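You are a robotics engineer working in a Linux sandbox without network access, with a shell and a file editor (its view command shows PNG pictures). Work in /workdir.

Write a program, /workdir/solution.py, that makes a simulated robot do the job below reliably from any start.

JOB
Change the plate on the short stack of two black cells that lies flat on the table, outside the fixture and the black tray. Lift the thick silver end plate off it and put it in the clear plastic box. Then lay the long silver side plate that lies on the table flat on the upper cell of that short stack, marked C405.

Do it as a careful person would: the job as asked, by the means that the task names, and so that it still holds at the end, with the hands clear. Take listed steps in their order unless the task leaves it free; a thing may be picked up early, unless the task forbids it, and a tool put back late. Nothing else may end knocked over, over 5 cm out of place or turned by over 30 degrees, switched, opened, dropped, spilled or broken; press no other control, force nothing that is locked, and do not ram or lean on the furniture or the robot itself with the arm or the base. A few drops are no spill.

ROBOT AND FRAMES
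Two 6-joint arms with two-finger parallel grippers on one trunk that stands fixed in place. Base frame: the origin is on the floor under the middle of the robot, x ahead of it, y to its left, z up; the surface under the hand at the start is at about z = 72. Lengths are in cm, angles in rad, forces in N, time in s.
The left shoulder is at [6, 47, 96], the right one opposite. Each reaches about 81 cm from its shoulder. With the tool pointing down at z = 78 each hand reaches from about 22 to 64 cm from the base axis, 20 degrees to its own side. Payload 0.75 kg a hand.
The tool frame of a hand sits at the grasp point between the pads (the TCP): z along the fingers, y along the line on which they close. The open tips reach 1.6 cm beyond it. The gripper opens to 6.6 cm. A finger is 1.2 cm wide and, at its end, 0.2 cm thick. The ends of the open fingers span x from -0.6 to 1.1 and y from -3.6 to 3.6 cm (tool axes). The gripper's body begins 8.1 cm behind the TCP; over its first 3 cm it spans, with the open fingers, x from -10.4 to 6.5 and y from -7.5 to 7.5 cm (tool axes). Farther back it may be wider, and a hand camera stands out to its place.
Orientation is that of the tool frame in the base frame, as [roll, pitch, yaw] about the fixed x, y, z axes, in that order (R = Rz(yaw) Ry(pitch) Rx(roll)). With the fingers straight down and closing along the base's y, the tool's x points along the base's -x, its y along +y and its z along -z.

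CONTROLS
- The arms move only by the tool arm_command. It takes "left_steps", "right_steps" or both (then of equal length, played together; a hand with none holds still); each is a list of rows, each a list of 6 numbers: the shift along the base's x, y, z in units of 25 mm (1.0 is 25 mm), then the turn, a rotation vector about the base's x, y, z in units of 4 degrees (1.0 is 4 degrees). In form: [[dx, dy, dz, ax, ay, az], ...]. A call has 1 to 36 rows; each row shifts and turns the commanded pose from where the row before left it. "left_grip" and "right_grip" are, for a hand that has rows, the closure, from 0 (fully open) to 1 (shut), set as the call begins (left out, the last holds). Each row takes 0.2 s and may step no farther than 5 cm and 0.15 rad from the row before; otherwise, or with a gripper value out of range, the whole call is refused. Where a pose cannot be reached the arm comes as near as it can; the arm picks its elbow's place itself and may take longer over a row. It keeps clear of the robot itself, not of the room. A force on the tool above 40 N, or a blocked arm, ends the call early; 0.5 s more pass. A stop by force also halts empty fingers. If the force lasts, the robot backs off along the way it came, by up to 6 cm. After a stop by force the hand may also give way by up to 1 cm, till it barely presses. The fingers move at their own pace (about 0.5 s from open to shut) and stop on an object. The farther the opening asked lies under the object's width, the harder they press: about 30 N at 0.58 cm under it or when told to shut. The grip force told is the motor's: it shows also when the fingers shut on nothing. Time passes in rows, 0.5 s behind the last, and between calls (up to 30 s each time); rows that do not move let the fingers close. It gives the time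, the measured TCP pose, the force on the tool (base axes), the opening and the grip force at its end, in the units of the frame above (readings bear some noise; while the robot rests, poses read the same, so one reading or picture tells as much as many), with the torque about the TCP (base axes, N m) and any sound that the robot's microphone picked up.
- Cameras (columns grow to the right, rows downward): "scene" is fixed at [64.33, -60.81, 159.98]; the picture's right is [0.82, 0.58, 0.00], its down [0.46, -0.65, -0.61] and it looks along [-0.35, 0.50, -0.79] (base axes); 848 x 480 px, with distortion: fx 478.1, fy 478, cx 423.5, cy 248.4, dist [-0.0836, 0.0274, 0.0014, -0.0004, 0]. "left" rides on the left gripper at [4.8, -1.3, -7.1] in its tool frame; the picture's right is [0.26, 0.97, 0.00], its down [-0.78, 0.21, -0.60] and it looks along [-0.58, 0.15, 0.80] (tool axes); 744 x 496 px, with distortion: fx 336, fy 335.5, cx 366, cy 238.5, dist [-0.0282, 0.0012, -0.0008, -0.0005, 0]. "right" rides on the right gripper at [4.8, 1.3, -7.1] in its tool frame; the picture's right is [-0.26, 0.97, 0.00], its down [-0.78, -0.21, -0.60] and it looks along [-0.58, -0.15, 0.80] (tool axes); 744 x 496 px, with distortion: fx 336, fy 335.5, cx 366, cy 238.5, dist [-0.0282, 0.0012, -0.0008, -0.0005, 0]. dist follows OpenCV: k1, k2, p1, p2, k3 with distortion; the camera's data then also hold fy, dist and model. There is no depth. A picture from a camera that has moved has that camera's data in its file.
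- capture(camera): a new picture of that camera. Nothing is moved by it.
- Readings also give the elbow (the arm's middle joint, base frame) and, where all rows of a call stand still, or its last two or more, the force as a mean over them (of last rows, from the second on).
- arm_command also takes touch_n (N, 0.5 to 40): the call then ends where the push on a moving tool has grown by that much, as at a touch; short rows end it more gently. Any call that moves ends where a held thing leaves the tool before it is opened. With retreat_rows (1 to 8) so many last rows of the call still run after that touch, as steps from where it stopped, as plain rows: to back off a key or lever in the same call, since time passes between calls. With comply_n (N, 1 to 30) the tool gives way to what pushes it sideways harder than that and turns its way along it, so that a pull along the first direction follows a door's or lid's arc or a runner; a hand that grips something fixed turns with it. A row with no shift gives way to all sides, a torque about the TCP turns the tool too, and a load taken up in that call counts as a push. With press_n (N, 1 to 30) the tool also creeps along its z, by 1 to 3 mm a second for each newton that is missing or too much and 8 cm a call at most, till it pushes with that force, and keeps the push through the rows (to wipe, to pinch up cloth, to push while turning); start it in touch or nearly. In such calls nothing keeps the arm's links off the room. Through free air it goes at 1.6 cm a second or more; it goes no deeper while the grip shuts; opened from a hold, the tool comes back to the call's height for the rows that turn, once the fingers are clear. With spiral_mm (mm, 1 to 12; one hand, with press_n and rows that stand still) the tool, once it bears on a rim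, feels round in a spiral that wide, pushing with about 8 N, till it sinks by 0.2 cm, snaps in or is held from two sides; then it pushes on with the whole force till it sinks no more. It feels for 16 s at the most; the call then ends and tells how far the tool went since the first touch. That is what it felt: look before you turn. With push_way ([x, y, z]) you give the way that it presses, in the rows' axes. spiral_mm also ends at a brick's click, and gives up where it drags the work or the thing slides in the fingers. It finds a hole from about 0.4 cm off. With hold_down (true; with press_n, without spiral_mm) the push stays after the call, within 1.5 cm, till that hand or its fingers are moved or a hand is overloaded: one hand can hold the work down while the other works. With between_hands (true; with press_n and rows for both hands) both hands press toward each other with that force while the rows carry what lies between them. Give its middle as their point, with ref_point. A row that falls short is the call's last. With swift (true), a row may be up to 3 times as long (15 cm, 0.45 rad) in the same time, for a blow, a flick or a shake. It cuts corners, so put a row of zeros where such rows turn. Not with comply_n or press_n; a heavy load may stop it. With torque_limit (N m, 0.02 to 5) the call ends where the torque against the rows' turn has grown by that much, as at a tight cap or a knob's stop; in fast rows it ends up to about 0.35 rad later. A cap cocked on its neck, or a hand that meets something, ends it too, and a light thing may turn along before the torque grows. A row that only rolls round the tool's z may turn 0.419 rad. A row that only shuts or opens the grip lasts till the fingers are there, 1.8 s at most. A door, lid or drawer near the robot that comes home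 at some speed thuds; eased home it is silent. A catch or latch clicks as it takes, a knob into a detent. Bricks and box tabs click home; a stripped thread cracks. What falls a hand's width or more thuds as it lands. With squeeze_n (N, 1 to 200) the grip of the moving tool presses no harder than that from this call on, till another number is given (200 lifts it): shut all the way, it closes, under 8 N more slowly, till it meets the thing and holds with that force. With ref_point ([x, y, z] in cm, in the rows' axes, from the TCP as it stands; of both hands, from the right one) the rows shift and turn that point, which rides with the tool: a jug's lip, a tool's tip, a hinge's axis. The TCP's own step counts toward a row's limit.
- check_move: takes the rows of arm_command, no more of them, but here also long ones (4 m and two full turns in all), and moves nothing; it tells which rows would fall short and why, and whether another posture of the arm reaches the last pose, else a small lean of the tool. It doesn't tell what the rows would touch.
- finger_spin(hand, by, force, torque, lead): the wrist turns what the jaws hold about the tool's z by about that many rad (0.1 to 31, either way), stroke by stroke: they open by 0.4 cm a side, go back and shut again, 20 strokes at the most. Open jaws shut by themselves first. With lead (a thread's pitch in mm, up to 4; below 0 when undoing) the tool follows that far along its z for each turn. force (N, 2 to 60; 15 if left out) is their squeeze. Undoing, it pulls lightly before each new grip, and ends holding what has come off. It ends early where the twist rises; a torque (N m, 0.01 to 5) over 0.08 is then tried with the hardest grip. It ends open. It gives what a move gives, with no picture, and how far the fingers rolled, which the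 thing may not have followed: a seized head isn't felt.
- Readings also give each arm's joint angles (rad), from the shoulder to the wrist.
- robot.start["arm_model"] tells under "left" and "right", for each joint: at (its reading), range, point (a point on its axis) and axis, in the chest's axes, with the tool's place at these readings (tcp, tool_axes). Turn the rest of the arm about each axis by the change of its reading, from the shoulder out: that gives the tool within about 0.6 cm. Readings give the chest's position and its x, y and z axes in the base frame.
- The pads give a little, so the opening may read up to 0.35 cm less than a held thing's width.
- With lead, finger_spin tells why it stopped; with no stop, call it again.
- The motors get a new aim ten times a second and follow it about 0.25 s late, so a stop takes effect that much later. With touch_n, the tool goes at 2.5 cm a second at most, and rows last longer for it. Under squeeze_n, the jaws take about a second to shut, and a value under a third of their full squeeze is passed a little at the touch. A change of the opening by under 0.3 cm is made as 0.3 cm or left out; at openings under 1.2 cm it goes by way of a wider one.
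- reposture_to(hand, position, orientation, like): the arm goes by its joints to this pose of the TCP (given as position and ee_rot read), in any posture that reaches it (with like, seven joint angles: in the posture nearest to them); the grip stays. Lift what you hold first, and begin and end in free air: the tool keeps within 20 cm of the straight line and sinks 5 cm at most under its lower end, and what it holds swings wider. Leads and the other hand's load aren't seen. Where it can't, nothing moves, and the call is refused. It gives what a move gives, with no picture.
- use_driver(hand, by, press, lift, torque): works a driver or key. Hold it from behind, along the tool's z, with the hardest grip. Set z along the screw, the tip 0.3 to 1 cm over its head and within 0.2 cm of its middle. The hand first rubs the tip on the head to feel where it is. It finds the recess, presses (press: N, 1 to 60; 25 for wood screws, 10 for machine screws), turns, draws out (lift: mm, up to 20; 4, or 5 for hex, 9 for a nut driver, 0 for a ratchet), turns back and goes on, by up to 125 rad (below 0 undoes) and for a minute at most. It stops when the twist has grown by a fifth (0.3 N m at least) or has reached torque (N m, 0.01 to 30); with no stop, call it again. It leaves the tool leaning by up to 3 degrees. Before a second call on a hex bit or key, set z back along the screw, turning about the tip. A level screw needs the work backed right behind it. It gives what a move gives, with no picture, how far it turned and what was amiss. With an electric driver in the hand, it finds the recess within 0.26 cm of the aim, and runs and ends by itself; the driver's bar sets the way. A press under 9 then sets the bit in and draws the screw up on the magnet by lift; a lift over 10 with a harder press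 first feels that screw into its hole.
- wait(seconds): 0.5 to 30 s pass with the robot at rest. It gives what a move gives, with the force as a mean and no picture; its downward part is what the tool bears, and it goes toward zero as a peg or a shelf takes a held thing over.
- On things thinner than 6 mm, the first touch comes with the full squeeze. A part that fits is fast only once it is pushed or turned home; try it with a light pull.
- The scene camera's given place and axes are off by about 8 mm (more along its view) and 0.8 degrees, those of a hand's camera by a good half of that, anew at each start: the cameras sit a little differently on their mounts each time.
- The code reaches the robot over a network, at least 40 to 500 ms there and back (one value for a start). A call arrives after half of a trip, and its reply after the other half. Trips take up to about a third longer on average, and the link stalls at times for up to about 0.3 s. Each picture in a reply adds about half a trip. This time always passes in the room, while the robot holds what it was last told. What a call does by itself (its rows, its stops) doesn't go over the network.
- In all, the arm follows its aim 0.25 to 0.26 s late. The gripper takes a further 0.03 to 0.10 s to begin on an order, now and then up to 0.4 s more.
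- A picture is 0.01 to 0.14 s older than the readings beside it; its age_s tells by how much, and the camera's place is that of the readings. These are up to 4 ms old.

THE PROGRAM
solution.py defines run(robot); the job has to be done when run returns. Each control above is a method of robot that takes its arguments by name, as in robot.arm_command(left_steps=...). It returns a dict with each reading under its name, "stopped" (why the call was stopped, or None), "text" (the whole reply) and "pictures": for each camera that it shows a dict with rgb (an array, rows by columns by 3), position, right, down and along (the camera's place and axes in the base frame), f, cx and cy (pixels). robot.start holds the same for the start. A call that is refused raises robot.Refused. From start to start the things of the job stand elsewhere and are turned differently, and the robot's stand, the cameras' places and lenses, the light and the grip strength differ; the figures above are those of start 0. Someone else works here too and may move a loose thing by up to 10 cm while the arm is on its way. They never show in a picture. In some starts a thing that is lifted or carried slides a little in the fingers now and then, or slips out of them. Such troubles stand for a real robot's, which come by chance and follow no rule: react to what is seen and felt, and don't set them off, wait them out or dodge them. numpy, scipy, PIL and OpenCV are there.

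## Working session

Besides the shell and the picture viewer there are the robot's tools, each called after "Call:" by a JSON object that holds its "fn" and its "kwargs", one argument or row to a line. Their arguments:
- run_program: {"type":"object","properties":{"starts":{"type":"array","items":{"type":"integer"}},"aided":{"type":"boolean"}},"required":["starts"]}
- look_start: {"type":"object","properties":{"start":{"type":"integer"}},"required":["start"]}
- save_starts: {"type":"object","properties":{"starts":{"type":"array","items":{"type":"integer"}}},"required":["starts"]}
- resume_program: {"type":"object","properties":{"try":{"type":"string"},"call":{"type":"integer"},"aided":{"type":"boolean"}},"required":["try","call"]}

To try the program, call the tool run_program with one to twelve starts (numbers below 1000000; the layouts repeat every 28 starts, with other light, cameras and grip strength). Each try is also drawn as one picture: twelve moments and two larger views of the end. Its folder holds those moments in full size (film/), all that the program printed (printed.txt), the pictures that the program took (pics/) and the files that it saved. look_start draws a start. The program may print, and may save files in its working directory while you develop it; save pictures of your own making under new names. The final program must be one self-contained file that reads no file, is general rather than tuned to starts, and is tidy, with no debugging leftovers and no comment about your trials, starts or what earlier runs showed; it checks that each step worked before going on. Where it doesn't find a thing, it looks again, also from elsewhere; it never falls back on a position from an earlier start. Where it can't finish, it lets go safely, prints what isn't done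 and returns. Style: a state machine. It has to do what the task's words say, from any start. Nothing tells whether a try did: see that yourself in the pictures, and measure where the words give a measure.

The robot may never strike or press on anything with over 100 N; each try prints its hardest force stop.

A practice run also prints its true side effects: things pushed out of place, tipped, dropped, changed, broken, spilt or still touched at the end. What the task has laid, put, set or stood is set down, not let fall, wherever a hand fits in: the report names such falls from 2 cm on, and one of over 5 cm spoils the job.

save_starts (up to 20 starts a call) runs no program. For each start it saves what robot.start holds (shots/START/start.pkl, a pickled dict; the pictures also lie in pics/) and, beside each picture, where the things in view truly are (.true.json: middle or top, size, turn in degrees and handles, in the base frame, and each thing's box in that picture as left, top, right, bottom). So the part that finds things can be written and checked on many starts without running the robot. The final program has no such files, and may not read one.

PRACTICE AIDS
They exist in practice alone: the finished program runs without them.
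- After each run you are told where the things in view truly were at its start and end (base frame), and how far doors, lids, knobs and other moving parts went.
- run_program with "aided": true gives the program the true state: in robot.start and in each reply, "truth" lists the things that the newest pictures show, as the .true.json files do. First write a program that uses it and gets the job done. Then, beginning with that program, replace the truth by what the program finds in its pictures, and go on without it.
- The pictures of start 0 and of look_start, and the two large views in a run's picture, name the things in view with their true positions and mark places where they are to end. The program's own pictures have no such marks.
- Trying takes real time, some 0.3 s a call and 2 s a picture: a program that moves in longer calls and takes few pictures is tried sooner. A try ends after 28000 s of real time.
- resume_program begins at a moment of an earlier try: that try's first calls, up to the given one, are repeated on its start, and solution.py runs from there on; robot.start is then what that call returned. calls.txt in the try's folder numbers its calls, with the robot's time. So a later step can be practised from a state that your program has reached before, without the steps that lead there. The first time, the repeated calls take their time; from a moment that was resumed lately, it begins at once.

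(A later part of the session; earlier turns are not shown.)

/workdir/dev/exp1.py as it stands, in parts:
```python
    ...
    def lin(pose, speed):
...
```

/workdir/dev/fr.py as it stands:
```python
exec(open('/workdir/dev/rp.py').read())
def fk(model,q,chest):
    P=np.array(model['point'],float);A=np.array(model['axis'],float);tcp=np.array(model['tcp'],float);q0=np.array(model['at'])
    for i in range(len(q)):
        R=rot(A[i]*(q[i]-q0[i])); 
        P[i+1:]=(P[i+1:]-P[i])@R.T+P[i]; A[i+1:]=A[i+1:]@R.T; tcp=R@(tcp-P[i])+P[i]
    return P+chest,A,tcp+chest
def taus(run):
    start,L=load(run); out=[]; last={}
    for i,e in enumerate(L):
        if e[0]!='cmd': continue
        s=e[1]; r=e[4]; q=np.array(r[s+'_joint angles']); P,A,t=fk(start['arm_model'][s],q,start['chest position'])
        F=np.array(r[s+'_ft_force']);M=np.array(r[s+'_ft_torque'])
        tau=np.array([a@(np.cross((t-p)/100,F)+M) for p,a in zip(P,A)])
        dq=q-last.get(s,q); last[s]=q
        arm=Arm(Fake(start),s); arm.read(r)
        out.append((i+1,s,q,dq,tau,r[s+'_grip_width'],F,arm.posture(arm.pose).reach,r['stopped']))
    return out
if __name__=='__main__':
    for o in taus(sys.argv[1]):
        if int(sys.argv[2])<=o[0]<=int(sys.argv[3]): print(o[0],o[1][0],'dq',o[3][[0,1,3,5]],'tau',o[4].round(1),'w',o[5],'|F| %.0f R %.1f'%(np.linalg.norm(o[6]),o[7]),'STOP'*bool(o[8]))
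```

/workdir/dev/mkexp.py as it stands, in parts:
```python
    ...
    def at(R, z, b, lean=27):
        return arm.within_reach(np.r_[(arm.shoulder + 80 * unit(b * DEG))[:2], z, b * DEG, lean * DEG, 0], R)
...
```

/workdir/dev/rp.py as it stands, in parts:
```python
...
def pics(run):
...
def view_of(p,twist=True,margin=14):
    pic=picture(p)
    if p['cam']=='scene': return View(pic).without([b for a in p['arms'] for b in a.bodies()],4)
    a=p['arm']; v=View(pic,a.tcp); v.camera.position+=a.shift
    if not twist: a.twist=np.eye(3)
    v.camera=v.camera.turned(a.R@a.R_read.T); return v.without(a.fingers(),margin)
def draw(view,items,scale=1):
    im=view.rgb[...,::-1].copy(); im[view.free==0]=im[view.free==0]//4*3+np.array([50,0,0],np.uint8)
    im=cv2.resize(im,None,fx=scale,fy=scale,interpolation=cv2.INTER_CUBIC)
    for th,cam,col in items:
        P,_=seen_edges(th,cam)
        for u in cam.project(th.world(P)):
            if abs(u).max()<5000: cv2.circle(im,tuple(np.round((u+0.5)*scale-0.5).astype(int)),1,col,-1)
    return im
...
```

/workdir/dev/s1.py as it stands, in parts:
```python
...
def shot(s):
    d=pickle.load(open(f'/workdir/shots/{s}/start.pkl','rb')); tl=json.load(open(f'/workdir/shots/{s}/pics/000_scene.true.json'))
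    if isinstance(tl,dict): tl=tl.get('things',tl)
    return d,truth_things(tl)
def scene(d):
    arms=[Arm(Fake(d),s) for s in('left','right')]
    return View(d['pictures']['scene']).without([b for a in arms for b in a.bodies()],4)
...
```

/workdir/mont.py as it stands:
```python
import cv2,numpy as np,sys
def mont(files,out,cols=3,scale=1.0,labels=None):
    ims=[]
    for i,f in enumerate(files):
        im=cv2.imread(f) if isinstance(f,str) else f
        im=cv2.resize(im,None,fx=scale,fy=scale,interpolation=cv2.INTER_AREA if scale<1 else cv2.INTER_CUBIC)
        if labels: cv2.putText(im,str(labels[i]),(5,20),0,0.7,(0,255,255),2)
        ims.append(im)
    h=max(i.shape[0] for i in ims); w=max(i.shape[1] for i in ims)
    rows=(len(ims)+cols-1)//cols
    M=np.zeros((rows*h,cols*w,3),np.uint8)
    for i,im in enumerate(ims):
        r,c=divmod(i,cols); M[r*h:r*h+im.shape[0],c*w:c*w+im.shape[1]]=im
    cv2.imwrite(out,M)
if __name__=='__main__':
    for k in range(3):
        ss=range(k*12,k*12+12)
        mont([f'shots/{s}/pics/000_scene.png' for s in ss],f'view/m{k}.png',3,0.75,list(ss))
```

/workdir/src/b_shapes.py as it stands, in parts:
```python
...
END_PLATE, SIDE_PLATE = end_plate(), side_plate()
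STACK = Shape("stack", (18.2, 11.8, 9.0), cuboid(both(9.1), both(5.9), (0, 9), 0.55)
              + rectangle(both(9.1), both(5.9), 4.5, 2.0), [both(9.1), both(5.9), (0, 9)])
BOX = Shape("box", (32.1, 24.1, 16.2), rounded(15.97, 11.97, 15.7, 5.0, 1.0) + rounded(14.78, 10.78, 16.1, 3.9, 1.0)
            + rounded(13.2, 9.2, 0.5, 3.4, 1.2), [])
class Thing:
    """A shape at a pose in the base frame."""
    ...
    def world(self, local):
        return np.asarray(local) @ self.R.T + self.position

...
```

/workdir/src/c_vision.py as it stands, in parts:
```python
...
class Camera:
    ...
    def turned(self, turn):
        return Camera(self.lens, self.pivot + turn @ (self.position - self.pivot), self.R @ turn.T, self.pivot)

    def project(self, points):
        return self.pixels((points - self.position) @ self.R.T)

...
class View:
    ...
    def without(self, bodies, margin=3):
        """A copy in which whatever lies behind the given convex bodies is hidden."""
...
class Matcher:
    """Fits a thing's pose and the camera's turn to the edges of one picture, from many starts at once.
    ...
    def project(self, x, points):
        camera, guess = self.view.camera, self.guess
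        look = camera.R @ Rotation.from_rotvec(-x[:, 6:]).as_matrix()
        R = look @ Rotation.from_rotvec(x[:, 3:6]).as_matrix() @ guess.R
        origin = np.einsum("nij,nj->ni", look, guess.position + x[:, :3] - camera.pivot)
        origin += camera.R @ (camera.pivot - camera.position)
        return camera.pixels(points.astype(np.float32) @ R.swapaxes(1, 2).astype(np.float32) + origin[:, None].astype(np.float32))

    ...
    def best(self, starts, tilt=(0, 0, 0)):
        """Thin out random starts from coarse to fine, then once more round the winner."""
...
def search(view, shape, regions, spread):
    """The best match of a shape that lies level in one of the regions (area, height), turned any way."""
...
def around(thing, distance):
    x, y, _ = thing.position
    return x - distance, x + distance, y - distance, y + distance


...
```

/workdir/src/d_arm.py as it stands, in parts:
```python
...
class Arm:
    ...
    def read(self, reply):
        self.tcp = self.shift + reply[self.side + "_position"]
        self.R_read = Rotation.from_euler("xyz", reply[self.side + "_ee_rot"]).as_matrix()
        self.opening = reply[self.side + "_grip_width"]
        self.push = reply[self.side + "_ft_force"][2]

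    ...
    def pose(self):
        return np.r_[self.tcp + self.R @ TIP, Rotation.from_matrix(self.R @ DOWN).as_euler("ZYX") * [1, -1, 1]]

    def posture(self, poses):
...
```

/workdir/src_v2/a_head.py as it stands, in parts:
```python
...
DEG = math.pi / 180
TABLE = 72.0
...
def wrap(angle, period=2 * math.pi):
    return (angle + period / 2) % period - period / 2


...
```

Call:
{"fn": "resume_program", "kwargs": {
  "try": "013_start1",
  "call": 79
}}

```text
start 1: the program ran to its end; ended at 194 s after 9 calls; force stops 2, the hardest at 40 N; side effects: end plate was dropped, not set down; end plate was let fall 8 cm into its place; picture: runs/019_start1/film.png
truly, at the start (base frame, cm): end plate middle [59.8, -3.0, 82.0], turned -90.0 degrees; reject box middle [38.5, -29.2, 80.1], turned -8.0 degrees; side plate middle [50.8, 22.9, 72.8], turned 130.0 degrees; battery cell middle [58.0, -2.8, 78.7], turned 0.0 degrees; battery cell middle [58.0, -2.8, 74.2], turned 0.0 degrees
truly, at the end (base frame, cm): end plate middle [42.2, -11.1, 77.7], turned -159.0 degrees; reject box middle [38.2, -29.5, 80.1], turned -7.0 degrees; side plate middle [50.8, 22.9, 72.8], turned 130.0 degrees; battery cell middle [58.0, -2.8, 78.7], turned 0.0 degrees; battery cell middle [58.0, -2.8, 74.2], turned 0.0 degrees; tall yellow clamp middle [86.1, -21.1, 91.9], slid to 0.0 (shut 0.0, open 2.0); short yellow clamp middle [85.9, -24.2, 85.5], slid to 0.0 (shut 0.0, open 2.0)
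truly, parts that move: tall yellow clamp slides from 0 (shut) to 20 (open) mm: 0 at the start, 0 to 0 on the way, 0 at the end; short yellow clamp slides from 0 (shut) to 20 (open) mm: 0 at the start, 0 to 0 on the way, 0 at the end; near black pusher slides from 0 (shut) to 20 (open) mm: 0 at the start, 0 to 0 on the way, 0 at the end
None 0.56
z83.0 R51.5 q39.1 |F|24 ts8.4 te1.3  0.56
z86.4 R51.7 q35.8 |F|6 ts1.7 te0.1 stopped in row 17 0.56
z86.3 R51.6 q35.4 |F|2 ts0.9 te0.2 stopped in row 10 0.56
the part slipped out of the fingers
z88.9 R51.6 q32.6 |F|1 ts0.1 te0.0 stopped in row 9  0.0
```

View /workdir/runs/019_start1/slide.png

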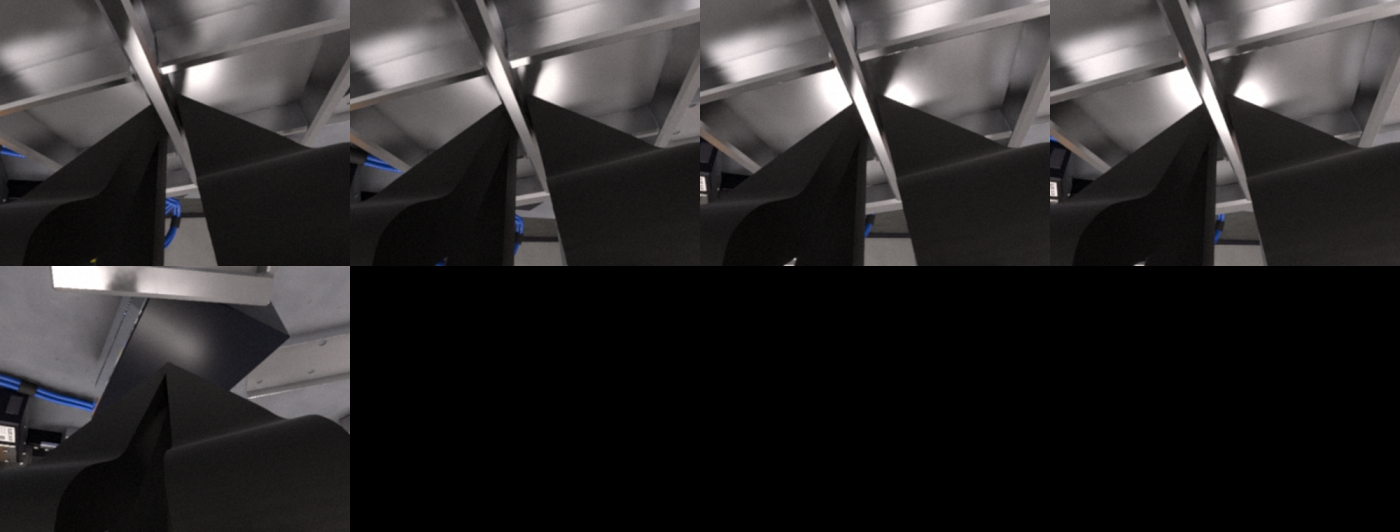

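```bash
cd /workdir && python3 dev/mkexp.py 013_start1 <<'EOF'
    p = at(52, 91, 47); p[3] = home[3]
    lin(p, 0.5); print(S['t'])
    p = at(49, 89, 62); lin(p, 0.8); print(S['t'])
    for R in (46, 48, 50, 51.5, 53):
        for v in (0.6, 1.2, 2.2):
            lin(at(R + 0.4, 80, 62), 1.5); lin(at(R + 0.4, 80, 62), 1.0); a = S['t']
            s = lin(at(arm.posture(arm.pose).reach - 0.3, arm.pose[2] + 12, 62), v); print(R, v, a[:11], '->', S['t'])
            if s: break
EOF
```

```text
(no output)
```

Call:
{"fn": "resume_program", "kwargs": {
  "try": "013_start1",
  "call": 79
}}

```text
start 1: the program crashed; ended at 258 s after 29 calls; force stops 0; side effects: end plate was dropped, not set down; end plate was let fall 5 cm into its place; picture: runs/020_start1/film.png
truly, at the start (base frame, cm): end plate middle [59.8, -3.0, 82.0], turned -90.0 degrees; reject box middle [38.5, -29.2, 80.1], turned -8.0 degrees; side plate middle [50.8, 22.9, 72.8], turned 130.0 degrees; battery cell middle [58.0, -2.8, 78.7], turned 0.0 degrees; battery cell middle [58.0, -2.8, 74.2], turned 0.0 degrees
truly, at the end (base frame, cm): end plate middle [33.4, 3.3, 73.0], turned -118.0 degrees; reject box middle [38.5, -29.2, 80.1], turned -8.0 degrees; side plate middle [50.8, 22.9, 72.8], turned 130.0 degrees; battery cell middle [58.0, -2.8, 78.7], turned 0.0 degrees; battery cell middle [58.0, -2.8, 74.2], turned 0.0 degrees
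truly, parts that move: tall yellow clamp slides from 0 (shut) to 20 (open) mm: 0 at the start, 0 to 0 on the way, 0 at the end; short yellow clamp slides from 0 (shut) to 20 (open) mm: 0 at the start, 0 to 0 on the way, 0 at the end; near black pusher slides from 0 (shut) to 20 (open) mm: 0 at the start, 0 to 0 on the way, 0 at the end
z86.2 R52.0 q36.6 |F|28 ts7.7 te0.0 
z89.3 R49.2 q28.1 |F|26 ts7.1 te-0.4 
46 0.6 z79.4 R46.0 -> z88.8 R46.0 q22.4 |F|16 ts7.2 te4.5 
46 1.2 z79.6 R46.2 -> z88.9 R46.3 q22.7 |F|17 ts7.4 te4.6 
46 2.2 z79.7 R46.0 -> z88.9 R46.0 q22.4 |F|17 ts7.5 te4.6 
48 0.6 z80.0 R48.2 -> z89.2 R48.4 q26.3 |F|17 ts7.7 te4.7 
48 1.2 z79.6 R48.1 -> z88.9 R48.0 q26.0 |F|17 ts8.1 te4.3 
48 2.2 z79.6 R48.1 -> z88.7 R48.2 q26.5 |F|15 ts7.1 te3.4 
50 0.6 z80.1 R50.2 -> z89.1 R50.2 q30.0 |F|16 ts7.8 te4.3 
50 1.2 z79.6 R50.0 -> z88.5 R50.0 q30.2 |F|16 ts7.8 te4.7 
Traceback (most recent call last):
  File "solution.py", line 650, in run
    s = lin(at(arm.posture(arm.pose).reach - 0.3, arm.pose[2] + 12, 62), v); print(R, v, a[:11], '->', S['t'])
  File "solution.py", line 626, in lin
    return arm.send(np.c_[np.diff(poses[:, :3] - R @ TIP, axis=0) / 2.5, turns / (4 * DEG)])
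           ~~~~~~~~^^^^^^^^^^^^^^^^^^^^^^^^^^^^^^^^^^^^^^^^^^^^^^^^^^^^^^^^^^^^^^^^^^^^^^^^^
  File "solution.py", line 544, in send
    raise Setback("the part slipped out of the fingers")
<run_path>.Setback: the part slipped out of the fingers
```

```bash
cd /workdir && cut -c1-200 runs/013_start2/diag.txt | head -n 14; python3 dev/p1.py end_plate 1 2 3 5 16 19 24 25 6 4 0 11 | cut -c1-330
```

```text
[survey] call 0 t 0
    #1 end plate q0.55 s1.00 err [ 1.5 -1.1 -0.9] 1
    #1 stack q0.70 s0.71 err [ 1.8 -1.1 -0.7] 1
    #1 box q0.44 s0.94 err [3.  1.3 1.6] 2
    #1 side plate q0.63 s0.85 err [ 1.3 -1.1 -0.6] 1
[choose] call 8 t 17
Setback: there is no safe way to move the end plate.
[recover] call 8 t 17
[survey] call 8 t 17
    #3 end plate q0.55 s1.00 err [ 1.5 -0.9 -0.7] 1
    #3 stack q0.70 s0.71 err [ 1.7 -1.1 -0.7] 1
    #3 box q0.44 s0.94 err [2.9 1.1 1.5] 2
    #3 side plate q0.63 s0.85 err [ 1.3 -1.1 -0.6] 1
[choose] call 11 t 23
 1 [58. -3.] | r c5.3 g(4.7,-5.6) l30 sw-15 sl(-7,-0,-25) h75>50 s[-4.2 -2.   9. ] gap[2.1 3.1] r[54.6 48.6 48.6] z82 | r c0.4 g(-0.5,0.0) l30 sw0 sl(-1,0,-10) h50>172 b[0.  0.  0.4] gap[3.  2.4] r[54.4 53.5 45.2] z95 1.0s
 2 [58. -3.] | l c9.6 g(-8.3,-1.9) l40 sw-10 sl(-5,2,-30) h-10>-40 s[-4.2  2.   9. ] gap[2.8 3.5] r[55.4 52.5 52.5] z82 | r c2.4 g(-0.6,0.0) l35 sw0 sl(-2,0,-10) h50>-180 b[-2.   0.   0.4] gap[2.9 2.2] r[55.5 54.1 51.2] z95 0.7s
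 3 [58.  2.] | l c7.7 g(-4.5,-5.6) l35 sw10 sl(-6,1,40) h-80>-40 s[-3.2  2.   9. ] gap[2.9 2.9] r[54.7 49.5 49.5] z82 | l c3.5 g(0.6,0.0) l35 sw0 sl(-2,0,10) h-40>-90 s[-24.   2.   0.] gap[2.9 2.9] r[54.2 53.  42.9] z92 | r c0.0 g(-0.2,0.0) l20 sw0 sl(0,0,0) h90>0 b[0.  0.  0.4] gap[2.9 2.6] r[52.8 52.8 41. ] z95 2.0s
 5 [58. -3.] | r c6.2 g(-0.9,-5.6) l40 sw-15 sl(-5,-1,-25) h75>50 s[-3.2 -2.   9. ] gap[2.8 2.6] r[55.2 51.5 51.5] z82 | r c1.5 g(-0.6,0.0) l35 sw0 sl(0,0,0) h50>-89 b[ 0.  -2.   0.4] gap[2.5 2.2] r[53.7 53.7 41.3] z95 1.3s
16 [58. -3.] | l c9.6 g(-8.3,-1.9) l40 sw-10 sl(-5,2,-30) h-10>-40 s[-4.2  2.   9. ] gap[2.8 3.5] r[55.4 52.4 52.4] z82 | r c2.4 g(-0.6,0.0) l35 sw0 sl(-2,0,-10) h50>-180 b[-2.   0.   0.4] gap[2.9 2.2] r[55.6 54.1 51.2] z95 0.7s
19 [58.  2.] | l c7.7 g(-4.5,-5.6) l35 sw10 sl(-6,1,40) h-80>-40 s[-3.2  2.   9. ] gap[2.9 2.9] r[54.7 49.5 49.5] z82 | l c3.5 g(0.6,0.0) l35 sw0 sl(-2,0,10) h-40>-90 s[-24.   2.   0.] gap[2.9 2.9] r[54.2 53.  42.9] z92 | r c0.0 g(-0.2,0.0) l20 sw0 sl(0,0,0) h90>0 b[0.  0.  0.4] gap[2.9 2.6] r[52.8 52.8 41. ] z95 2.0s
24 [58. -3.] | l c9.0 g(-8.3,-1.9) l40 sw-10 sl(-5,1,-20) h-10>-30 s[-4.2  1.   9. ] gap[2.8 3.1] r[55.4 51.9 51.9] z82 | r c3.8 g(-0.6,0.0) l35 sw-5 sl(-1,-1,-20) h55>105 s[-24.   3.   0.] gap[2.9 2.9] r[55.1 53.5 48. ] z85 | r c0.0 g(-0.0,0.0) l10 sw0 sl(0,0,0) h105>9 b[0.  0.  0.4] gap[3.2 2.7] r[52.8 52.8 39.3] z95 2.9s
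25 [58.  2.] | l c7.3 g(-8.3,-2.2) l35 sw0 sl(-6,2,20) h0>20 s[-4.2  2.   9. ] gap[2.9 2.9] r[54.4 51.3 51.3] z82 | l c3.6 g(0.6,0.0) l35 sw5 sl(-1,0,20) h-65>0 s[-24.  -2.   0.] gap[2.9 2.9] r[54.4 52.7 50.3] z87 | r c0.0 g(0.0,0.0) l10 sw0 sl(-1,-1,10) h0>175 b[0.  0.  0.4] gap[3.2 2.7] r[53.4 51.6 47.7] z95 1.9s
 6 [58. -8.] | r c8.8 g(-6.0,-5.6) l40 sw-15 sl(-4,3,-5) h75>70 s[-4.2  2.   9. ] gap[2.8 2.9] r[55.3 54.1 54.1] z82 | r c1.4 g(-0.5,0.0) l30 sw-5 sl(-1,0,-40) h65>-180 b[0.  0.  0.4] gap[3.  2.4] r[54.6 53.3 49.7] z95 0.8s
 4 [53. -3.] | l c4.3 g(-8.3,-2.2) l35 sw-5 sl(-4,2,-15) h-5>-20 s[-3.2  2.   9. ] gap[2.9 3.5] r[53.9 49.1 49.1] z82 | r c0.7 g(-0.5,0.0) l30 sw-5 sl(-2,0,-30) h65>-180 b[0.  0.  0.4] gap[3.  2.4] r[54.8 53.1 47.2] z95 0.9s
 0 [53. -8.] | r c2.8 g(-0.5,0.0) l30 sw-10 sl(-2,2,-20) h80>0 b[0.  0.  0.4] gap[1.9 2.4] r[55.7 53.4 28.5] z95 0.6s
11 [48. -3.] | r c0.8 g(-0.5,0.0) l30 sw-10 sl(-1,-1,-20) h80>-10 b[0.  0.  0.4] gap[3.  2.4] r[54.7 51.7 28.3] z95 1.1s
```

```bash
cd /workdir && cat dev/s1.py; python3 - <<'EOF'
exec(open('/workdir/dev/rp.py').read())
P=pics('013_start2'); p=P[0]; v=view_of(p); T=p['T']
m=search(v,BOX,[(WORK_AREA,TABLE)],SCENE_SPREAD); print(m.thing.position,m.quality)
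tr=T[BOX]; g=Thing(BOX,tr.position+[1.5,-1.1,-0.8],tr.R); m2=Matcher(v,g,SCENE_SPREAD*0.3).best(1000); print(m2.thing.position,m2.quality, tr.position)
c=v.camera.project(tr.middle).astype(int)
ims=[draw(v,it,3)[max(0,3*c[1]-300):3*c[1]+300,max(0,3*c[0]-330):3*c[0]+330] for it in ([(m.thing,v.camera,(0,0,255))],[(m2.thing,v.camera,(0,255,0))])]
cv2.imwrite('/workdir/tmp_a.png',np.hstack(ims))
EOF
```

```text
exec(open('/workdir/dev/rp.py').read())
def shot(s):
    d=pickle.load(open(f'/workdir/shots/{s}/start.pkl','rb')); tl=json.load(open(f'/workdir/shots/{s}/pics/000_scene.true.json'))
    if isinstance(tl,dict): tl=tl.get('things',tl)
    return d,truth_things(tl)
def scene(d):
    arms=[Arm(Fake(d),s) for s in('left','right')]
    return View(d['pictures']['scene']).without([b for a in arms for b in a.bodies()],4)
if __name__=='__main__':
  for s in map(int,sys.argv[1:] or range(40)):
    d,T=shot(s); v=scene(d); out=f'{s:2d}'; F={}; t0=time.time()
    for sh in(END_PLATE,STACK,BOX,SIDE_PLATE):
        reg=[(around(F[END_PLATE],4),TABLE)] if sh is STACK else [(WORK_AREA,z) for z in([TABLE,STACK_TOP] if sh is END_PLATE else [TABLE])]
        m=search(v.without([t.world(t.shape.corners) for t in F.values() if t.shape is not BOX],1),sh,reg,np.array([1,1,1,0,0,2*DEG,0,0,0]))
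        ray=m.thing.position-v.camera.position; tr=T[sh]; p=m.thing.position+ray*(tr.position[2]-m.thing.position[2])/ray[2]; F[sh]=m.thing
        if sh is END_PLATE: e0=p-tr.position
        dy=wrap(m.thing.yaw-tr.yaw,math.pi)/DEG; ok=length((p-tr.position)[:2])<4.2 and abs(dy)<4
        out+=f' | {sh.name[:4]} q{m.quality:.2f} dz{m.thing.position[2]-tr.position[2]:4.1f} {(p-tr.position-e0*(sh is not END_PLATE))[:2].round(1)} {dy:.0f}{"" if ok else " BAD"}'.ljust(40)
    print(out,'%.1f'%(time.time()-t0),flush=True)
[ 45.94 -23.78  73.56] 0.4080219566822052
[ 44.95 -26.42  71.91] 0.39870432019233704 [ 43. -25.  72.]
```

View /workdir/tmp_a.png

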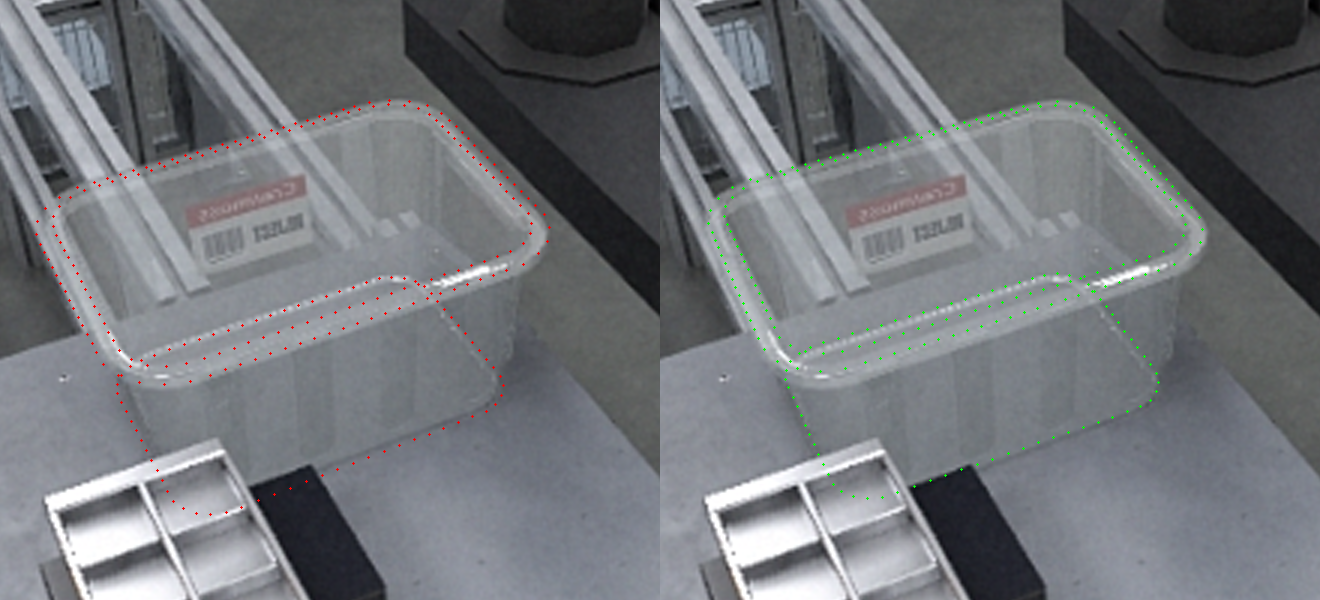

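```bash
cd /workdir && python3 dev/p1.py side_plate | sed -E 's/ sw-?[0-9]+//g; s/ gap\[[^]]*\]//g; s/ +/ /g' | cut -c1-230
```

```text
 0 [53. -8.] | l c3.3 g(1.6,-5.3) l45 sl(0,0,0) h-92>-15 s[-0.5 0.5 9. ] r[36.2 36.2 55.5] z93 1.4s
 1 [58. -3.] | l c3.6 g(-0.4,5.3) l0 sl(0,0,0) h-50>-150 s[-20. 15. 0.] r[50.4 50.4 42. ] z86 | r c0.6 g(0.4,-5.3) l45 sl(2,0,0) h30>0 s[0. 0. 9.] r[52.9 53.8 54.1] z86 3.0s
 2 [58. -3.] | l c2.5 g(-1.6,5.3) l45 sl(0,0,0) h21>-10 s[-0.5 0.5 9. ] r[43.2 43.2 55.2] z87 1.1s
 3 [58. 2.] | l c3.7 g(-0.4,5.3) l0 sl(0,0,0) h-2>-165 s[-4. 26. 0.] r[49.8 49.8 47.6] z89 | l c0.7 g(0.4,5.3) l45 sl(0,0,0) h15>-5 s[0. 0. 9.] r[38.1 38.1 54.3] z88 2.6s
 4 [53. -3.] | l c1.0 g(0.4,5.3) l45 sl(0,0,0) h3>-5 s[0. 0. 9.] r[44. 44. 54.8] z88 1.1s
 5 [58. -3.] | l c2.5 g(1.6,-5.3) l45 sl(0,0,0) h77>-10 s[-0.5 0.5 9. ] r[44.5 44.5 55.2] z89 1.7s
 6 [58. -8.] | l c4.8 g(0.4,-5.3) l0 sl(0,0,0) h-122>-75 s[-24. 20. 0.] r[39.7 39.7 44.3] z79 | r c1.8 g(1.6,-5.3) l45 sl(0,0,0) h105>10 s[0. 0. 9.] r[50.6 50.6 54.3] z87 2.7s
 7 [53. -8.] | l c3.8 g(-0.4,-5.3) l0 sl(0,0,0) h-53>-60 s[-19. 20. 0.] r[47.5 47.5 47.2] z77 | r c0.6 g(0.4,5.3) l45 sl(1,1,-10) h120>5 s[0. 0. 9.] r[54.2 53.9 53.9] z86 2.1s
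 8 [53. -8.] | l c3.8 g(-0.4,5.3) l0 sl(0,-1,20) h-43>-60 s[-19. 20. 0.] r[48.7 51.1 45.7] z77 | r c0.6 g(0.4,5.3) l45 sl(1,1,-10) h120>5 s[0. 0. 9.] r[54.2 53.9 53.9] z86 2.2s
 9 [53. -3.] | l c3.9 g(-0.4,5.3) l0 sl(2,0,0) h-27>-165 s[ 5. 27. 0.] r[36.2 37.8 52.7] z89 | l c0.9 g(0.4,5.3) l45 sl(0,0,0) h15>-5 s[0. 0. 9.] r[43.5 43.5 54.8] z101 2.3s
10 [53. -3.] | l c0.9 g(-0.4,-5.3) l45 sl(0,0,0) h9>-5 s[0. 0. 9.] r[37.1 37.1 54.8] z88 1.3s
11 [48. -3.] | l c2.0 g(0.4,5.3) l35 sl(0,1,-20) h-49>-5 s[0. 0. 9.] r[29.9 33. 53.9] z88 1.1s
12 [53. -3.] | l c3.6 g(-0.4,5.3) l25 sl(0,0,-10) h21>-150 s[-15. 15. 0.] r[52.7 51.1 45. ] z89 | r c0.6 g(-1.6,-5.3) l35 sl(2,-1,-10) h30>0 s[0. 0. 9.] r[53.4 54.1 51.5] z89 2.5s
13 [58. -8.] | l c4.8 g(0.4,5.3) l0 sl(-1,-3,0) h91>-75 s[-24. 20. 0.] r[53.4 54.1 48.4] z86 | r c1.8 g(1.6,-5.3) l45 sl(0,0,0) h105>10 s[0. 0. 9.] r[50.6 50.6 54.3] z87 2.5s
14 [48. -3.] | l c0.2 g(-0.4,-5.3) l40 sl(1,0,10) h-130>0 s[0. 0. 9.] r[45.6 44.4 53.5] z88 1.6s
15 [53. -3.] | l c0.9 g(0.4,5.3) l45 sl(0,0,0) h-73>-5 s[0. 0. 9.] r[40. 40. 54.8] z95 1.5s
16 [58. -3.] | l c2.5 g(-1.6,5.3) l45 sl(0,0,10) h91>-10 s[-0.5 0.5 9. ] r[47.7 50.1 55.2] z89 1.3s
17 [53. -3.] | l c4.0 g(0.4,5.3) l0 sl(0,0,0) h87>45 s[ 5. 27. 0.] r[52.6 52.6 52.5] z83 | l c1.0 g(0.4,5.3) l45 sl(0,0,0) h45>-5 s[0. 0. 9.] r[48.8 48.8 54.8] z88 2.4s
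18 [53. -3.] | l c0.9 g(-0.4,-5.3) l45 sl(0,0,0) h69>-5 s[0. 0. 9.] r[45. 45. 54.8] z88 1.5s
19 [58. 2.] | l c1.9 g(1.6,-5.3) l45 sl(0,0,10) h-1>0 s[0. 0. 9.] r[42.1 42.5 53.5] z89 1.2s
20 [53. -3.] | l c3.9 g(0.4,-5.3) l0 sl(0,-2,20) h-27>-150 s[-3. 23. 0.] r[44.3 47. 46.4] z86 | l c0.9 g(-0.4,-5.3) l45 sl(0,0,0) h30>-5 s[0. 0. 9.] r[42.2 42.2 54.8] z88 2.6s
21 [53. -8.] | l c3.3 g(1.6,-5.3) l45 sl(2,1,0) h-173>-15 s[-0.5 0.5 9. ] r[53.6 54.8 55.5] z89 1.4s
22 [58. -8.] | l c3.7 g(0.4,5.3) l40 sl(-1,0,10) h-1>-90 s[-28. 16. 0.] r[53.7 53.3 39.9] z89 | r c0.5 g(-0.4,5.3) l35 sl(0,0,0) h90>-5 s[0. 0.5 9. ] r[53. 53. 53.6] z88 2.7s
23 [53. -8.] | l c3.1 g(0.4,-5.3) l0 sl(1,0,0) h-174>-165 s[-15. 16. 0.] r[37.5 38.2 45.2] z79 | r c0.1 g(-0.4,5.3) l35 sl(2,-1,-10) h15>0 s[0. 0. 9.] r[52.4 53.4 49.2] z86 2.8s
24 [58. -3.] | l c3.9 g(0.4,5.3) l45 sl(0,-2,0) h-56>-15 s[-0.5 0.5 9. ] r[51.4 51.8 56.5] z86 1.5s
25 [58. 2.] | l c0.7 g(-0.4,-5.3) l45 sl(0,0,0) h-145>-5 s[0. 0. 9.] r[53.5 53.5 54.3] z95 1.9s
26 [53. -8.] | l c3.2 g(-2.6,5.3) l45 sl(0,0,0) h13>-15 s[0. 0.5 9. ] r[39.7 39.7 55. ] z89 1.4s
27 [48. -3.] | l c3.2 g(0.4,5.3) l0 sl(0,0,0) h-82>60 s[10. 27. 0.] r[33. 33. 51.8] z89 | l c0.2 g(0.4,5.3) l40 sl(0,0,0) h60>0 s[0. 0. 9.] r[52.1 52.1 53.4] z104 2.5s
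```

```bash
cd /workdir && python3 - <<'EOF'
exec(open('/workdir/dev/s1.py').read().split("if __name__")[0])
ims=[]
for s in (9,36,13,14,3,20,27,31):
    d,T=shot(s); v=scene(d)
    e=Matcher(v,T[END_PLATE],SCENE_SPREAD*[1.5,1.5,1,1,1,1,1,1,1]).best(3000).thing
    v2=v.without([e.world(e.shape.corners)],1)
    m=search(v2,STACK,[(around(e,4),TABLE)],SCENE_SPREAD)
    print(s,round(m.quality,2),m.thing.position-T[STACK].position-(e.position-T[END_PLATE].position),round(wrap(m.thing.yaw,math.pi)/DEG))
    c=v.camera.project(T[STACK].middle).astype(int)
    ims.append(draw(v2,[(m.thing,v.camera,(0,0,255))],2)[max(0,2*c[1]-160):,max(0,2*c[0]-160):][:320,:320])
ims=[cv2.resize(i,(320,320)) for i in ims]
cv2.imwrite('/workdir/tmp_a.png',np.vstack([np.hstack(ims[:4]),np.hstack(ims[4:])]))
EOF
```

```text
9 0.49 [ 0.08  3.74 -0.85] 1
36 0.42 [ 3.29  4.95 -1.17] -89
13 0.35 [ 3.4   1.67 -1.38] 88
14 0.63 [ 0.13 -0.84 -0.57] 0
3 0.48 [-0.06  0.02  0.39] 0
20 0.59 [0.27 0.16 1.1 ] 0
27 0.48 [-0.06  0.22  0.87] 0
31 0.54 [0.16 0.25 0.54] 0
```

View /workdir/tmp_a.png

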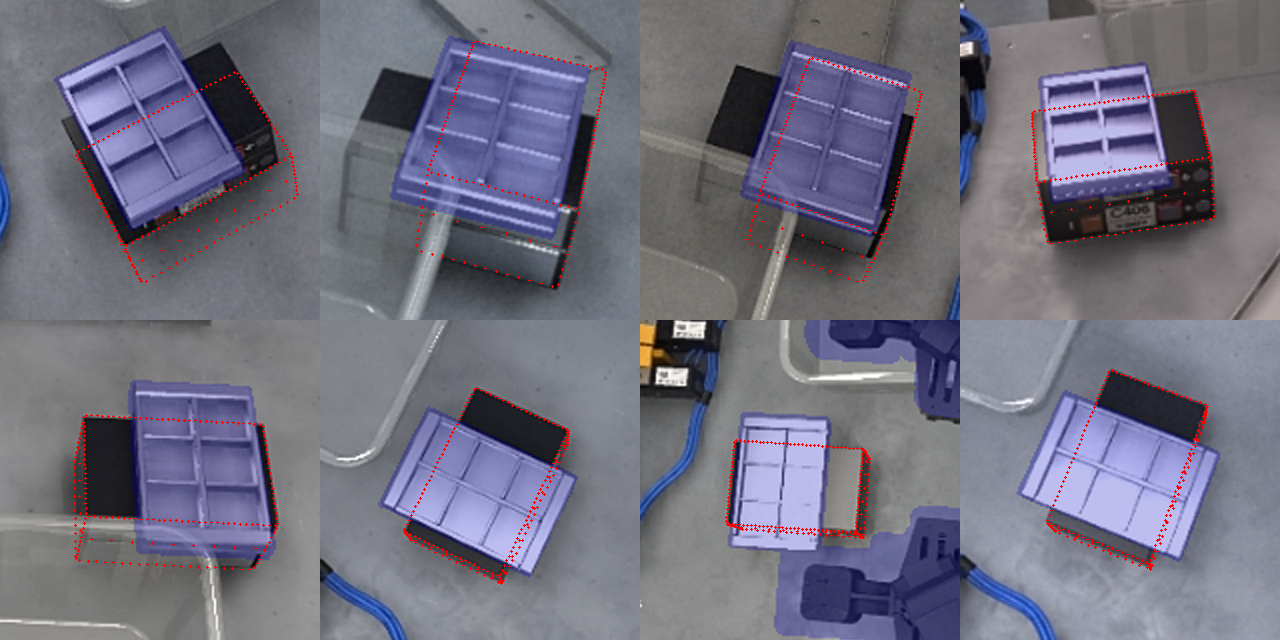

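```bash
cd /workdir && cat > dev/h2.py <<'EOF'
exec(open('/workdir/dev/rp.py').read())
ims=[]
for run in sys.argv[1:]:
    for p in pics(run):
        T=p['T']
        if p['cam']=='scene' or p['state']!='approach' or p['shape']!='end plate' or T[END_PLATE].position[2]<80: continue
        v=view_of(p); g=Thing(END_PLATE,T[END_PLATE].position+p['arm'].shift,T[END_PLATE].R)
        m=Matcher(v,g,AFAR_SPREAD).best(3000); v.camera=v.camera.turned(m.turn); e=m.thing; off=e.position-T[END_PLATE].position
        v2=v.without([e.world(e.shape.corners)],6); t0=time.time()
        s=search(v2,STACK,[(around(e,8),e.position[2]-9)],np.r_[0.5,0.5,0.3,np.radians([0,0,2,0,0,0])])
        tr=Matcher(v2,Thing(STACK,T[STACK].position+off,T[STACK].R),np.r_[0.3,0.3,0.3,np.radians([0,0,1,0,0,0])]).best(400)
        print(run,p['n'],'plate q%.2f'%m.quality,'stack q%.2f s%.2f'%(s.quality,s.share),s.thing.position-T[STACK].position-off,round(wrap(s.thing.yaw,math.pi)/DEG),'| true q%.2f s%.2f'%(tr.quality,tr.share),'%.1fs'%(time.time()-t0))
        ims.append(cv2.resize(draw(v2,[(s.thing,v.camera,(0,0,255))],1),(372,248),interpolation=cv2.INTER_AREA))
while len(ims)%4: ims.append(0*ims[0])
cv2.imwrite('/workdir/tmp_a.png',np.vstack([np.hstack(ims[i:i+4]) for i in range(0,min(12,len(ims)),4)]))
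EOF
python3 dev/h2.py 013_start0 013_start1 011_start2 011_start3 011_start4 011_start5 010_start11 2>&1 | tail -20
```

```text
013_start1 9 plate q0.54 stack q0.34 s0.43 [-2.16 -9.63 -0.84] -10 | true q0.33 s0.40 0.3s
013_start1 14 plate q0.56 stack q0.59 s0.40 [ 0.39  0.07 -0.44] -1 | true q0.59 s0.40 0.2s
011_start2 2 plate q0.54 stack q0.30 s0.40 [ 9.01 -1.54 -0.43] -87 | true q0.27 s0.40 0.2s
011_start2 6 plate q0.54 stack q0.45 s0.40 [ 0.23 -0.14 -0.21] 5 | true q0.44 s0.40 0.2s
011_start2 10 plate q0.53 stack q0.38 s0.41 [ 7.42  1.74 -1.15] 7 | true q0.43 s0.40 0.2s
011_start3 2 plate q0.58 stack q0.40 s0.46 [-2.86  2.56 -0.81] -89 | true q0.48 s0.40 0.2s
011_start3 6 plate q0.57 stack q0.47 s0.40 [ 0.07 -0.13  0.01] 0 | true q0.47 s0.40 0.2s
011_start3 10 plate q0.57 stack q0.42 s0.44 [-3.01  2.65 -0.52] -89 | true q0.49 s0.40 0.3s
011_start4 2 plate q0.52 stack q0.20 s0.40 [ 0.09 -8.79  0.17] -17 | true q0.26 s0.40 0.2s
011_start4 6 plate q0.53 stack q0.37 s0.40 [ 0.22 -0.43 -0.15] -6 | true q0.38 s0.40 0.3s
011_start4 10 plate q0.56 stack q0.40 s0.50 [-4.43 -5.05 -0.77] -6 | true q0.35 s0.40 0.3s
011_start5 2 plate q0.56 stack q0.39 s0.55 [ 1.72  2.19 -1.34] -90 | true q0.43 s0.40 0.2s
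011_start5 6 plate q0.53 stack q0.40 s0.42 [-0.72 -1.35  0.6 ] 3 | true q0.48 s0.40 0.3s
Traceback (most recent call last):
  File "/workdir/dev/h2.py", line 4, in <module>
    for p in pics(run):
             ~~~~^^^^^
  File "<string>", line 11, in pics
  File "<string>", line 9, in load
IndexError: list index out of range
```

View /workdir/runs/013_start1/pics/

```text
48M	/workdir/runs/013_start1/pics/
4.0K	/workdir/runs/013_start1/pics/000_left.json
416K	/workdir/runs/013_start1/pics/000_left.png
4.0K	/workdir/runs/013_start1/pics/000_right.json
524K	/workdir/runs/013_start1/pics/000_right.png
4.0K	/workdir/runs/013_start1/pics/000_scene.json
556K	/workdir/runs/013_start1/pics/000_scene.png
4.0K	/workdir/runs/013_start1/pics/007_scene.json
556K	/workdir/runs/013_start1/pics/007_scene.png
4.0K	/workdir/runs/013_start1/pics/011_left.json
404K	/workdir/runs/013_start1/pics/011_left.png
4.0K	/workdir/runs/013_start1/pics/018_scene.json
556K	/workdir/runs/013_start1/pics/018_scene.png
4.0K	/workdir/runs/013_start1/pics/019_right.json
532K	/workdir/runs/013_start1/pics/019_right.png
4.0K	/workdir/runs/013_start1/pics/023_right.json
524K	/workdir/runs/013_start1/pics/023_right.png
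4.0K	/workdir/runs/013_start1/pics/036_right.json
500K	/workdir/runs/013_start1/pics/036_right.png
4.0K	/workdir/runs/013_start1/pics/045_scene.json
556K	/workdir/runs/013_start1/pics/045_scene.png
4.0K	/workdir/runs/013_start1/pics/049_scene.json
556K	/workdir/runs/013_start1/pics/049_scene.png
4.0K	/workdir/runs/013_start1/pics/050_right.json
528K	/workdir/runs/013_start1/pics/050_right.png
4.0K	/workdir/runs/013_start1/pics/054_right.json
524K	/workdir/runs/013_start1/pics/054_right.png
4.0K	/workdir/runs/013_start1/pics/070_right.json
504K	/workdir/runs/013_start1/pics/070_right.png
4.0K	/workdir/runs/013_start1/pics/080_scene.json
556K	/workdir/runs/013_start1/pics/080_scene.png
4.0K	/workdir/runs/013_start1/pics/084_scene.json
560K	/workdir/runs/013_start1/pics/084_scene.png
4.0K	/workdir/runs/013_start1/pics/085_right.json
532K	/workdir/runs/013_start1/pics/085_right.png
4.0K	/workdir/runs/013_start1/pics/089_right.json
528K	/workdir/runs/013_start1/pics/089_right.png
4.0K	/workdir/runs/013_start1/pics/102_right.json
504K	/workdir/runs/013_start1/pics/102_right.png
4.0K	/workdir/runs/013_start1/pics/116_scene.json
560K	/workdir/runs/013_start1/pics/116_scene.png
4.0K	/workdir/runs/013_start1/pics/119_right.json
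520K	/workdir/runs/013_start1/pics/119_right.png
4.0K	/workdir/runs/013_start1/pics/124_scene.json
560K	/workdir/runs/013_start1/pics/124_scene.png
4.0K	/workdir/runs/013_start1/pics/125_right.json
524K	/workdir/runs/013_start1/pics/125_right.png
4.0K	/workdir/runs/013_start1/pics/128_scene.json
560K	/workdir/runs/013_start1/pics/128_scene.png
4.0K	/workdir/runs/013_start1/pics/131_scene.json
560K	/workdir/runs/013_start1/pics/131_scene.png
4.0K	/workdir/runs/013_start1/pics/132_right.json
528K	/workdir/runs/013_start1/pics/132_right.png
4.0K	/workdir/runs/013_start1/pics/135_scene.json
560K	/workdir/runs/013_start1/pics/135_scene.png
4.0K	/workdir/runs/013_start1/pics/138_scene.json
560K	/workdir/runs/013_start1/pics/138_scene.png
4.0K	/workdir/runs/013_start1/pics/141_scene.json
560K	/workdir/runs/013_start1/pics/141_scene.png
4.0K	/workdir/runs/013_start1/pics/142_right.json
528K	/workdir/runs/013_start1/pics/142_right.png
4.0K	/workdir/runs/013_start1/pics/145_scene.json
560K	/workdir/runs/013_start1/pics/145_scene.png
4.0K	/workdir/runs/013_start1/pics/148_scene.json
560K	/workdir/runs/013_start1/pics/148_scene.png
4.0K	/workdir/runs/013_start1/pics/149_right.json
528K	/workdir/runs/013_start1/pics/149_right.png
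4.0K	/workdir/runs/013_start1/pics/152_scene.json
560K	/workdir/runs/013_start1/pics/152_scene.png
4.0K	/workdir/runs/013_start1/pics/155_scene.json
560K	/workdir/runs/013_start1/pics/155_scene.png
4.0K	/workdir/runs/013_start1/pics/158_scene.json
560K	/workdir/runs/013_start1/pics/158_scene.png
4.0K	/workdir/runs/013_start1/pics/159_right.json
532K	/workdir/runs/013_start1/pics/159_right.png
4.0K	/workdir/runs/013_start1/pics/162_scene.json
560K	/workdir/runs/013_start1/pics/162_scene.png
4.0K	/workdir/runs/013_start1/pics/165_scene.json
560K	/workdir/runs/013_start1/pics/165_scene.png
4.0K	/workdir/runs/013_start1/pics/166_right.json
532K	/workdir/runs/013_start1/pics/166_right.png
4.0K	/workdir/runs/013_start1/pics/169_scene.json
560K	/workdir/runs/013_start1/pics/169_scene.png
4.0K	/workdir/runs/013_start1/pics/172_scene.json
560K	/workdir/runs/013_start1/pics/172_scene.png
4.0K	/workdir/runs/013_start1/pics/175_scene.json
560K	/workdir/runs/013_start1/pics/175_scene.png
4.0K	/workdir/runs/013_start1/pics/176_right.json
528K	/workdir/runs/013_start1/pics/176_right.png
4.0K	/workdir/runs/013_start1/pics/179_scene.json
560K	/workdir/runs/013_start1/pics/179_scene.png
4.0K	/workdir/runs/013_start1/pics/181_scene.json
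560K	/workdir/runs/013_start1/pics/181_scene.png
4.0K	/workdir/runs/013_start1/pics/182_right.json
528K	/workdir/runs/013_start1/pics/182_right.png
4.0K	/workdir/runs/013_start1/pics/185_scene.json
560K	/workdir/runs/013_start1/pics/185_scene.png
4.0K	/workdir/runs/013_start1/pics/186_right.json
528K	/workdir/runs/013_start1/pics/186_right.png
4.0K	/workdir/runs/013_start1/pics/189_right.json
516K	/workdir/runs/013_start1/pics/189_right.png
4.0K	/workdir/runs/013_start1/pics/194_scene.json
556K	/workdir/runs/013_start1/pics/194_scene.png
4.0K	/workdir/runs/013_start1/pics/195_right.json
536K	/workdir/runs/013_start1/pics/195_right.png
4.0K	/workdir/runs/013_start1/pics/198_scene.json
560K	/workdir/runs/013_start1/pics/198_scene.png
4.0K	/workdir/runs/013_start1/pics/202_scene.json
560K	/workdir/runs/013_start1/pics/202_scene.png
4.0K	/workdir/runs/013_start1/pics/203_right.json
536K	/workdir/runs/013_start1/pics/203_right.png
4.0K	/workdir/runs/013_start1/pics/206_scene.json
560K	/workdir/runs/013_start1/pics/206_scene.png
4.0K	/workdir/runs/013_start1/pics/207_right.json
524K	/workdir/runs/013_start1/pics/207_right.png
4.0K	/workdir/runs/013_start1/pics/210_right.json
512K	/workdir/runs/013_start1/pics/210_right.png
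4.0K	/workdir/runs/013_start1/pics/214_scene.json
560K	/workdir/runs/013_start1/pics/214_scene.png
4.0K	/workdir/runs/013_start1/pics/215_right.json
520K	/workdir/runs/013_start1/pics/215_right.png
4.0K	/workdir/runs/013_start1/pics/218_scene.json
556K	/workdir/runs/013_start1/pics/218_scene.png
4.0K	/workdir/runs/013_start1/pics/219_right.json
544K	/workdir/runs/013_start1/pics/219_right.png
4.0K	/workdir/runs/013_start1/pics/223_right.json
520K	/workdir/runs/013_start1/pics/223_right.png
4.0K	/workdir/runs/013_start1/pics/230_scene.json
556K	/workdir/runs/013_start1/pics/230_scene.png
4.0K	/workdir/runs/013_start1/pics/236_scene.json
560K	/workdir/runs/013_start1/pics/236_scene.png
4.0K	/workdir/runs/013_start1/pics/237_right.json
540K	/workdir/runs/013_start1/pics/237_right.png
4.0K	/workdir/runs/013_start1/pics/240_scene.json
560K	/workdir/runs/013_start1/pics/240_scene.png
4.0K	/workdir/runs/013_start1/pics/243_scene.json
560K	/workdir/runs/013_start1/pics/243_scene.png
4.0K	/workdir/runs/013_start1/pics/244_right.json
532K	/workdir/runs/013_start1/pics/244_right.png
4.0K	/workdir/runs/013_start1/pics/247_scene.json
560K	/workdir/runs/013_start1/pics/247_scene.png
4.0K	/workdir/runs/013_start1/pics/250_right.json
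524K	/workdir/runs/013_start1/pics/250_right.png
4.0K	/workdir/runs/013_start1/pics/253_scene.json
560K	/workdir/runs/013_start1/pics/253_scene.png
4.0K	/workdir/runs/013_start1/pics/254_right.json
528K	/workdir/runs/013_start1/pics/254_right.png
4.0K	/workdir/runs/013_start1/pics/257_right.json
512K	/workdir/runs/013_start1/pics/257_right.png
4.0K	/workdir/runs/013_start1/pics/261_scene.json
560K	/workdir/runs/013_start1/pics/261_scene.png
4.0K	/workdir/runs/013_start1/pics/264_right.json
532K	/workdir/runs/013_start1/pics/264_right.png
4.0K	/workdir/runs/013_start1/pics/269_scene.json
556K	/workdir/runs/013_start1/pics/269_scene.png
4.0K	/workdir/runs/013_start1/pics/270_left.json
420K	/workdir/runs/013_start1/pics/270_left.png
4.0K	/workdir/runs/013_start1/pics/274_scene.json
560K	/workdir/runs/013_start1/pics/274_scene.png
4.0K	/workdir/runs/013_start1/pics/277_right.json
536K	/workdir/runs/013_start1/pics/277_right.png
4.0K	/workdir/runs/013_start1/pics/280_scene.json
560K	/workdir/runs/013_start1/pics/280_scene.png
4.0K	/workdir/runs/013_start1/pics/281_right.json
532K	/workdir/runs/013_start1/pics/281_right.png
4.0K	/workdir/runs/013_start1/pics/284_scene.json
560K	/workdir/runs/013_start1/pics/284_scene.png
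4.0K	/workdir/runs/013_start1/pics/285_right.json
524K	/workdir/runs/013_start1/pics/285_right.png
4.0K	/workdir/runs/013_start1/pics/288_right.json
512K	/workdir/runs/013_start1/pics/288_right.png
4.0K	/workdir/runs/013_start1/pics/292_scene.json
560K	/workdir/runs/013_start1/pics/292_scene.png
4.0K	/workdir/runs/013_start1/pics/295_right.json
532K	/workdir/runs/013_start1/pics/295_right.png
4.0K	/workdir/runs/013_start1/pics/300_scene.json
556K	/workdir/runs/013_start1/pics/300_scene.png
4.0K	/workdir/runs/013_start1/pics/301_left.json
412K	/workdir/runs/013_start1/pics/301_left.png
```

```bash
cd /workdir && python3 dev/h2.py 013_start0 013_start1 011_start2 011_start3 011_start4 011_start5 >/dev/null
```

```text
(no output)
```

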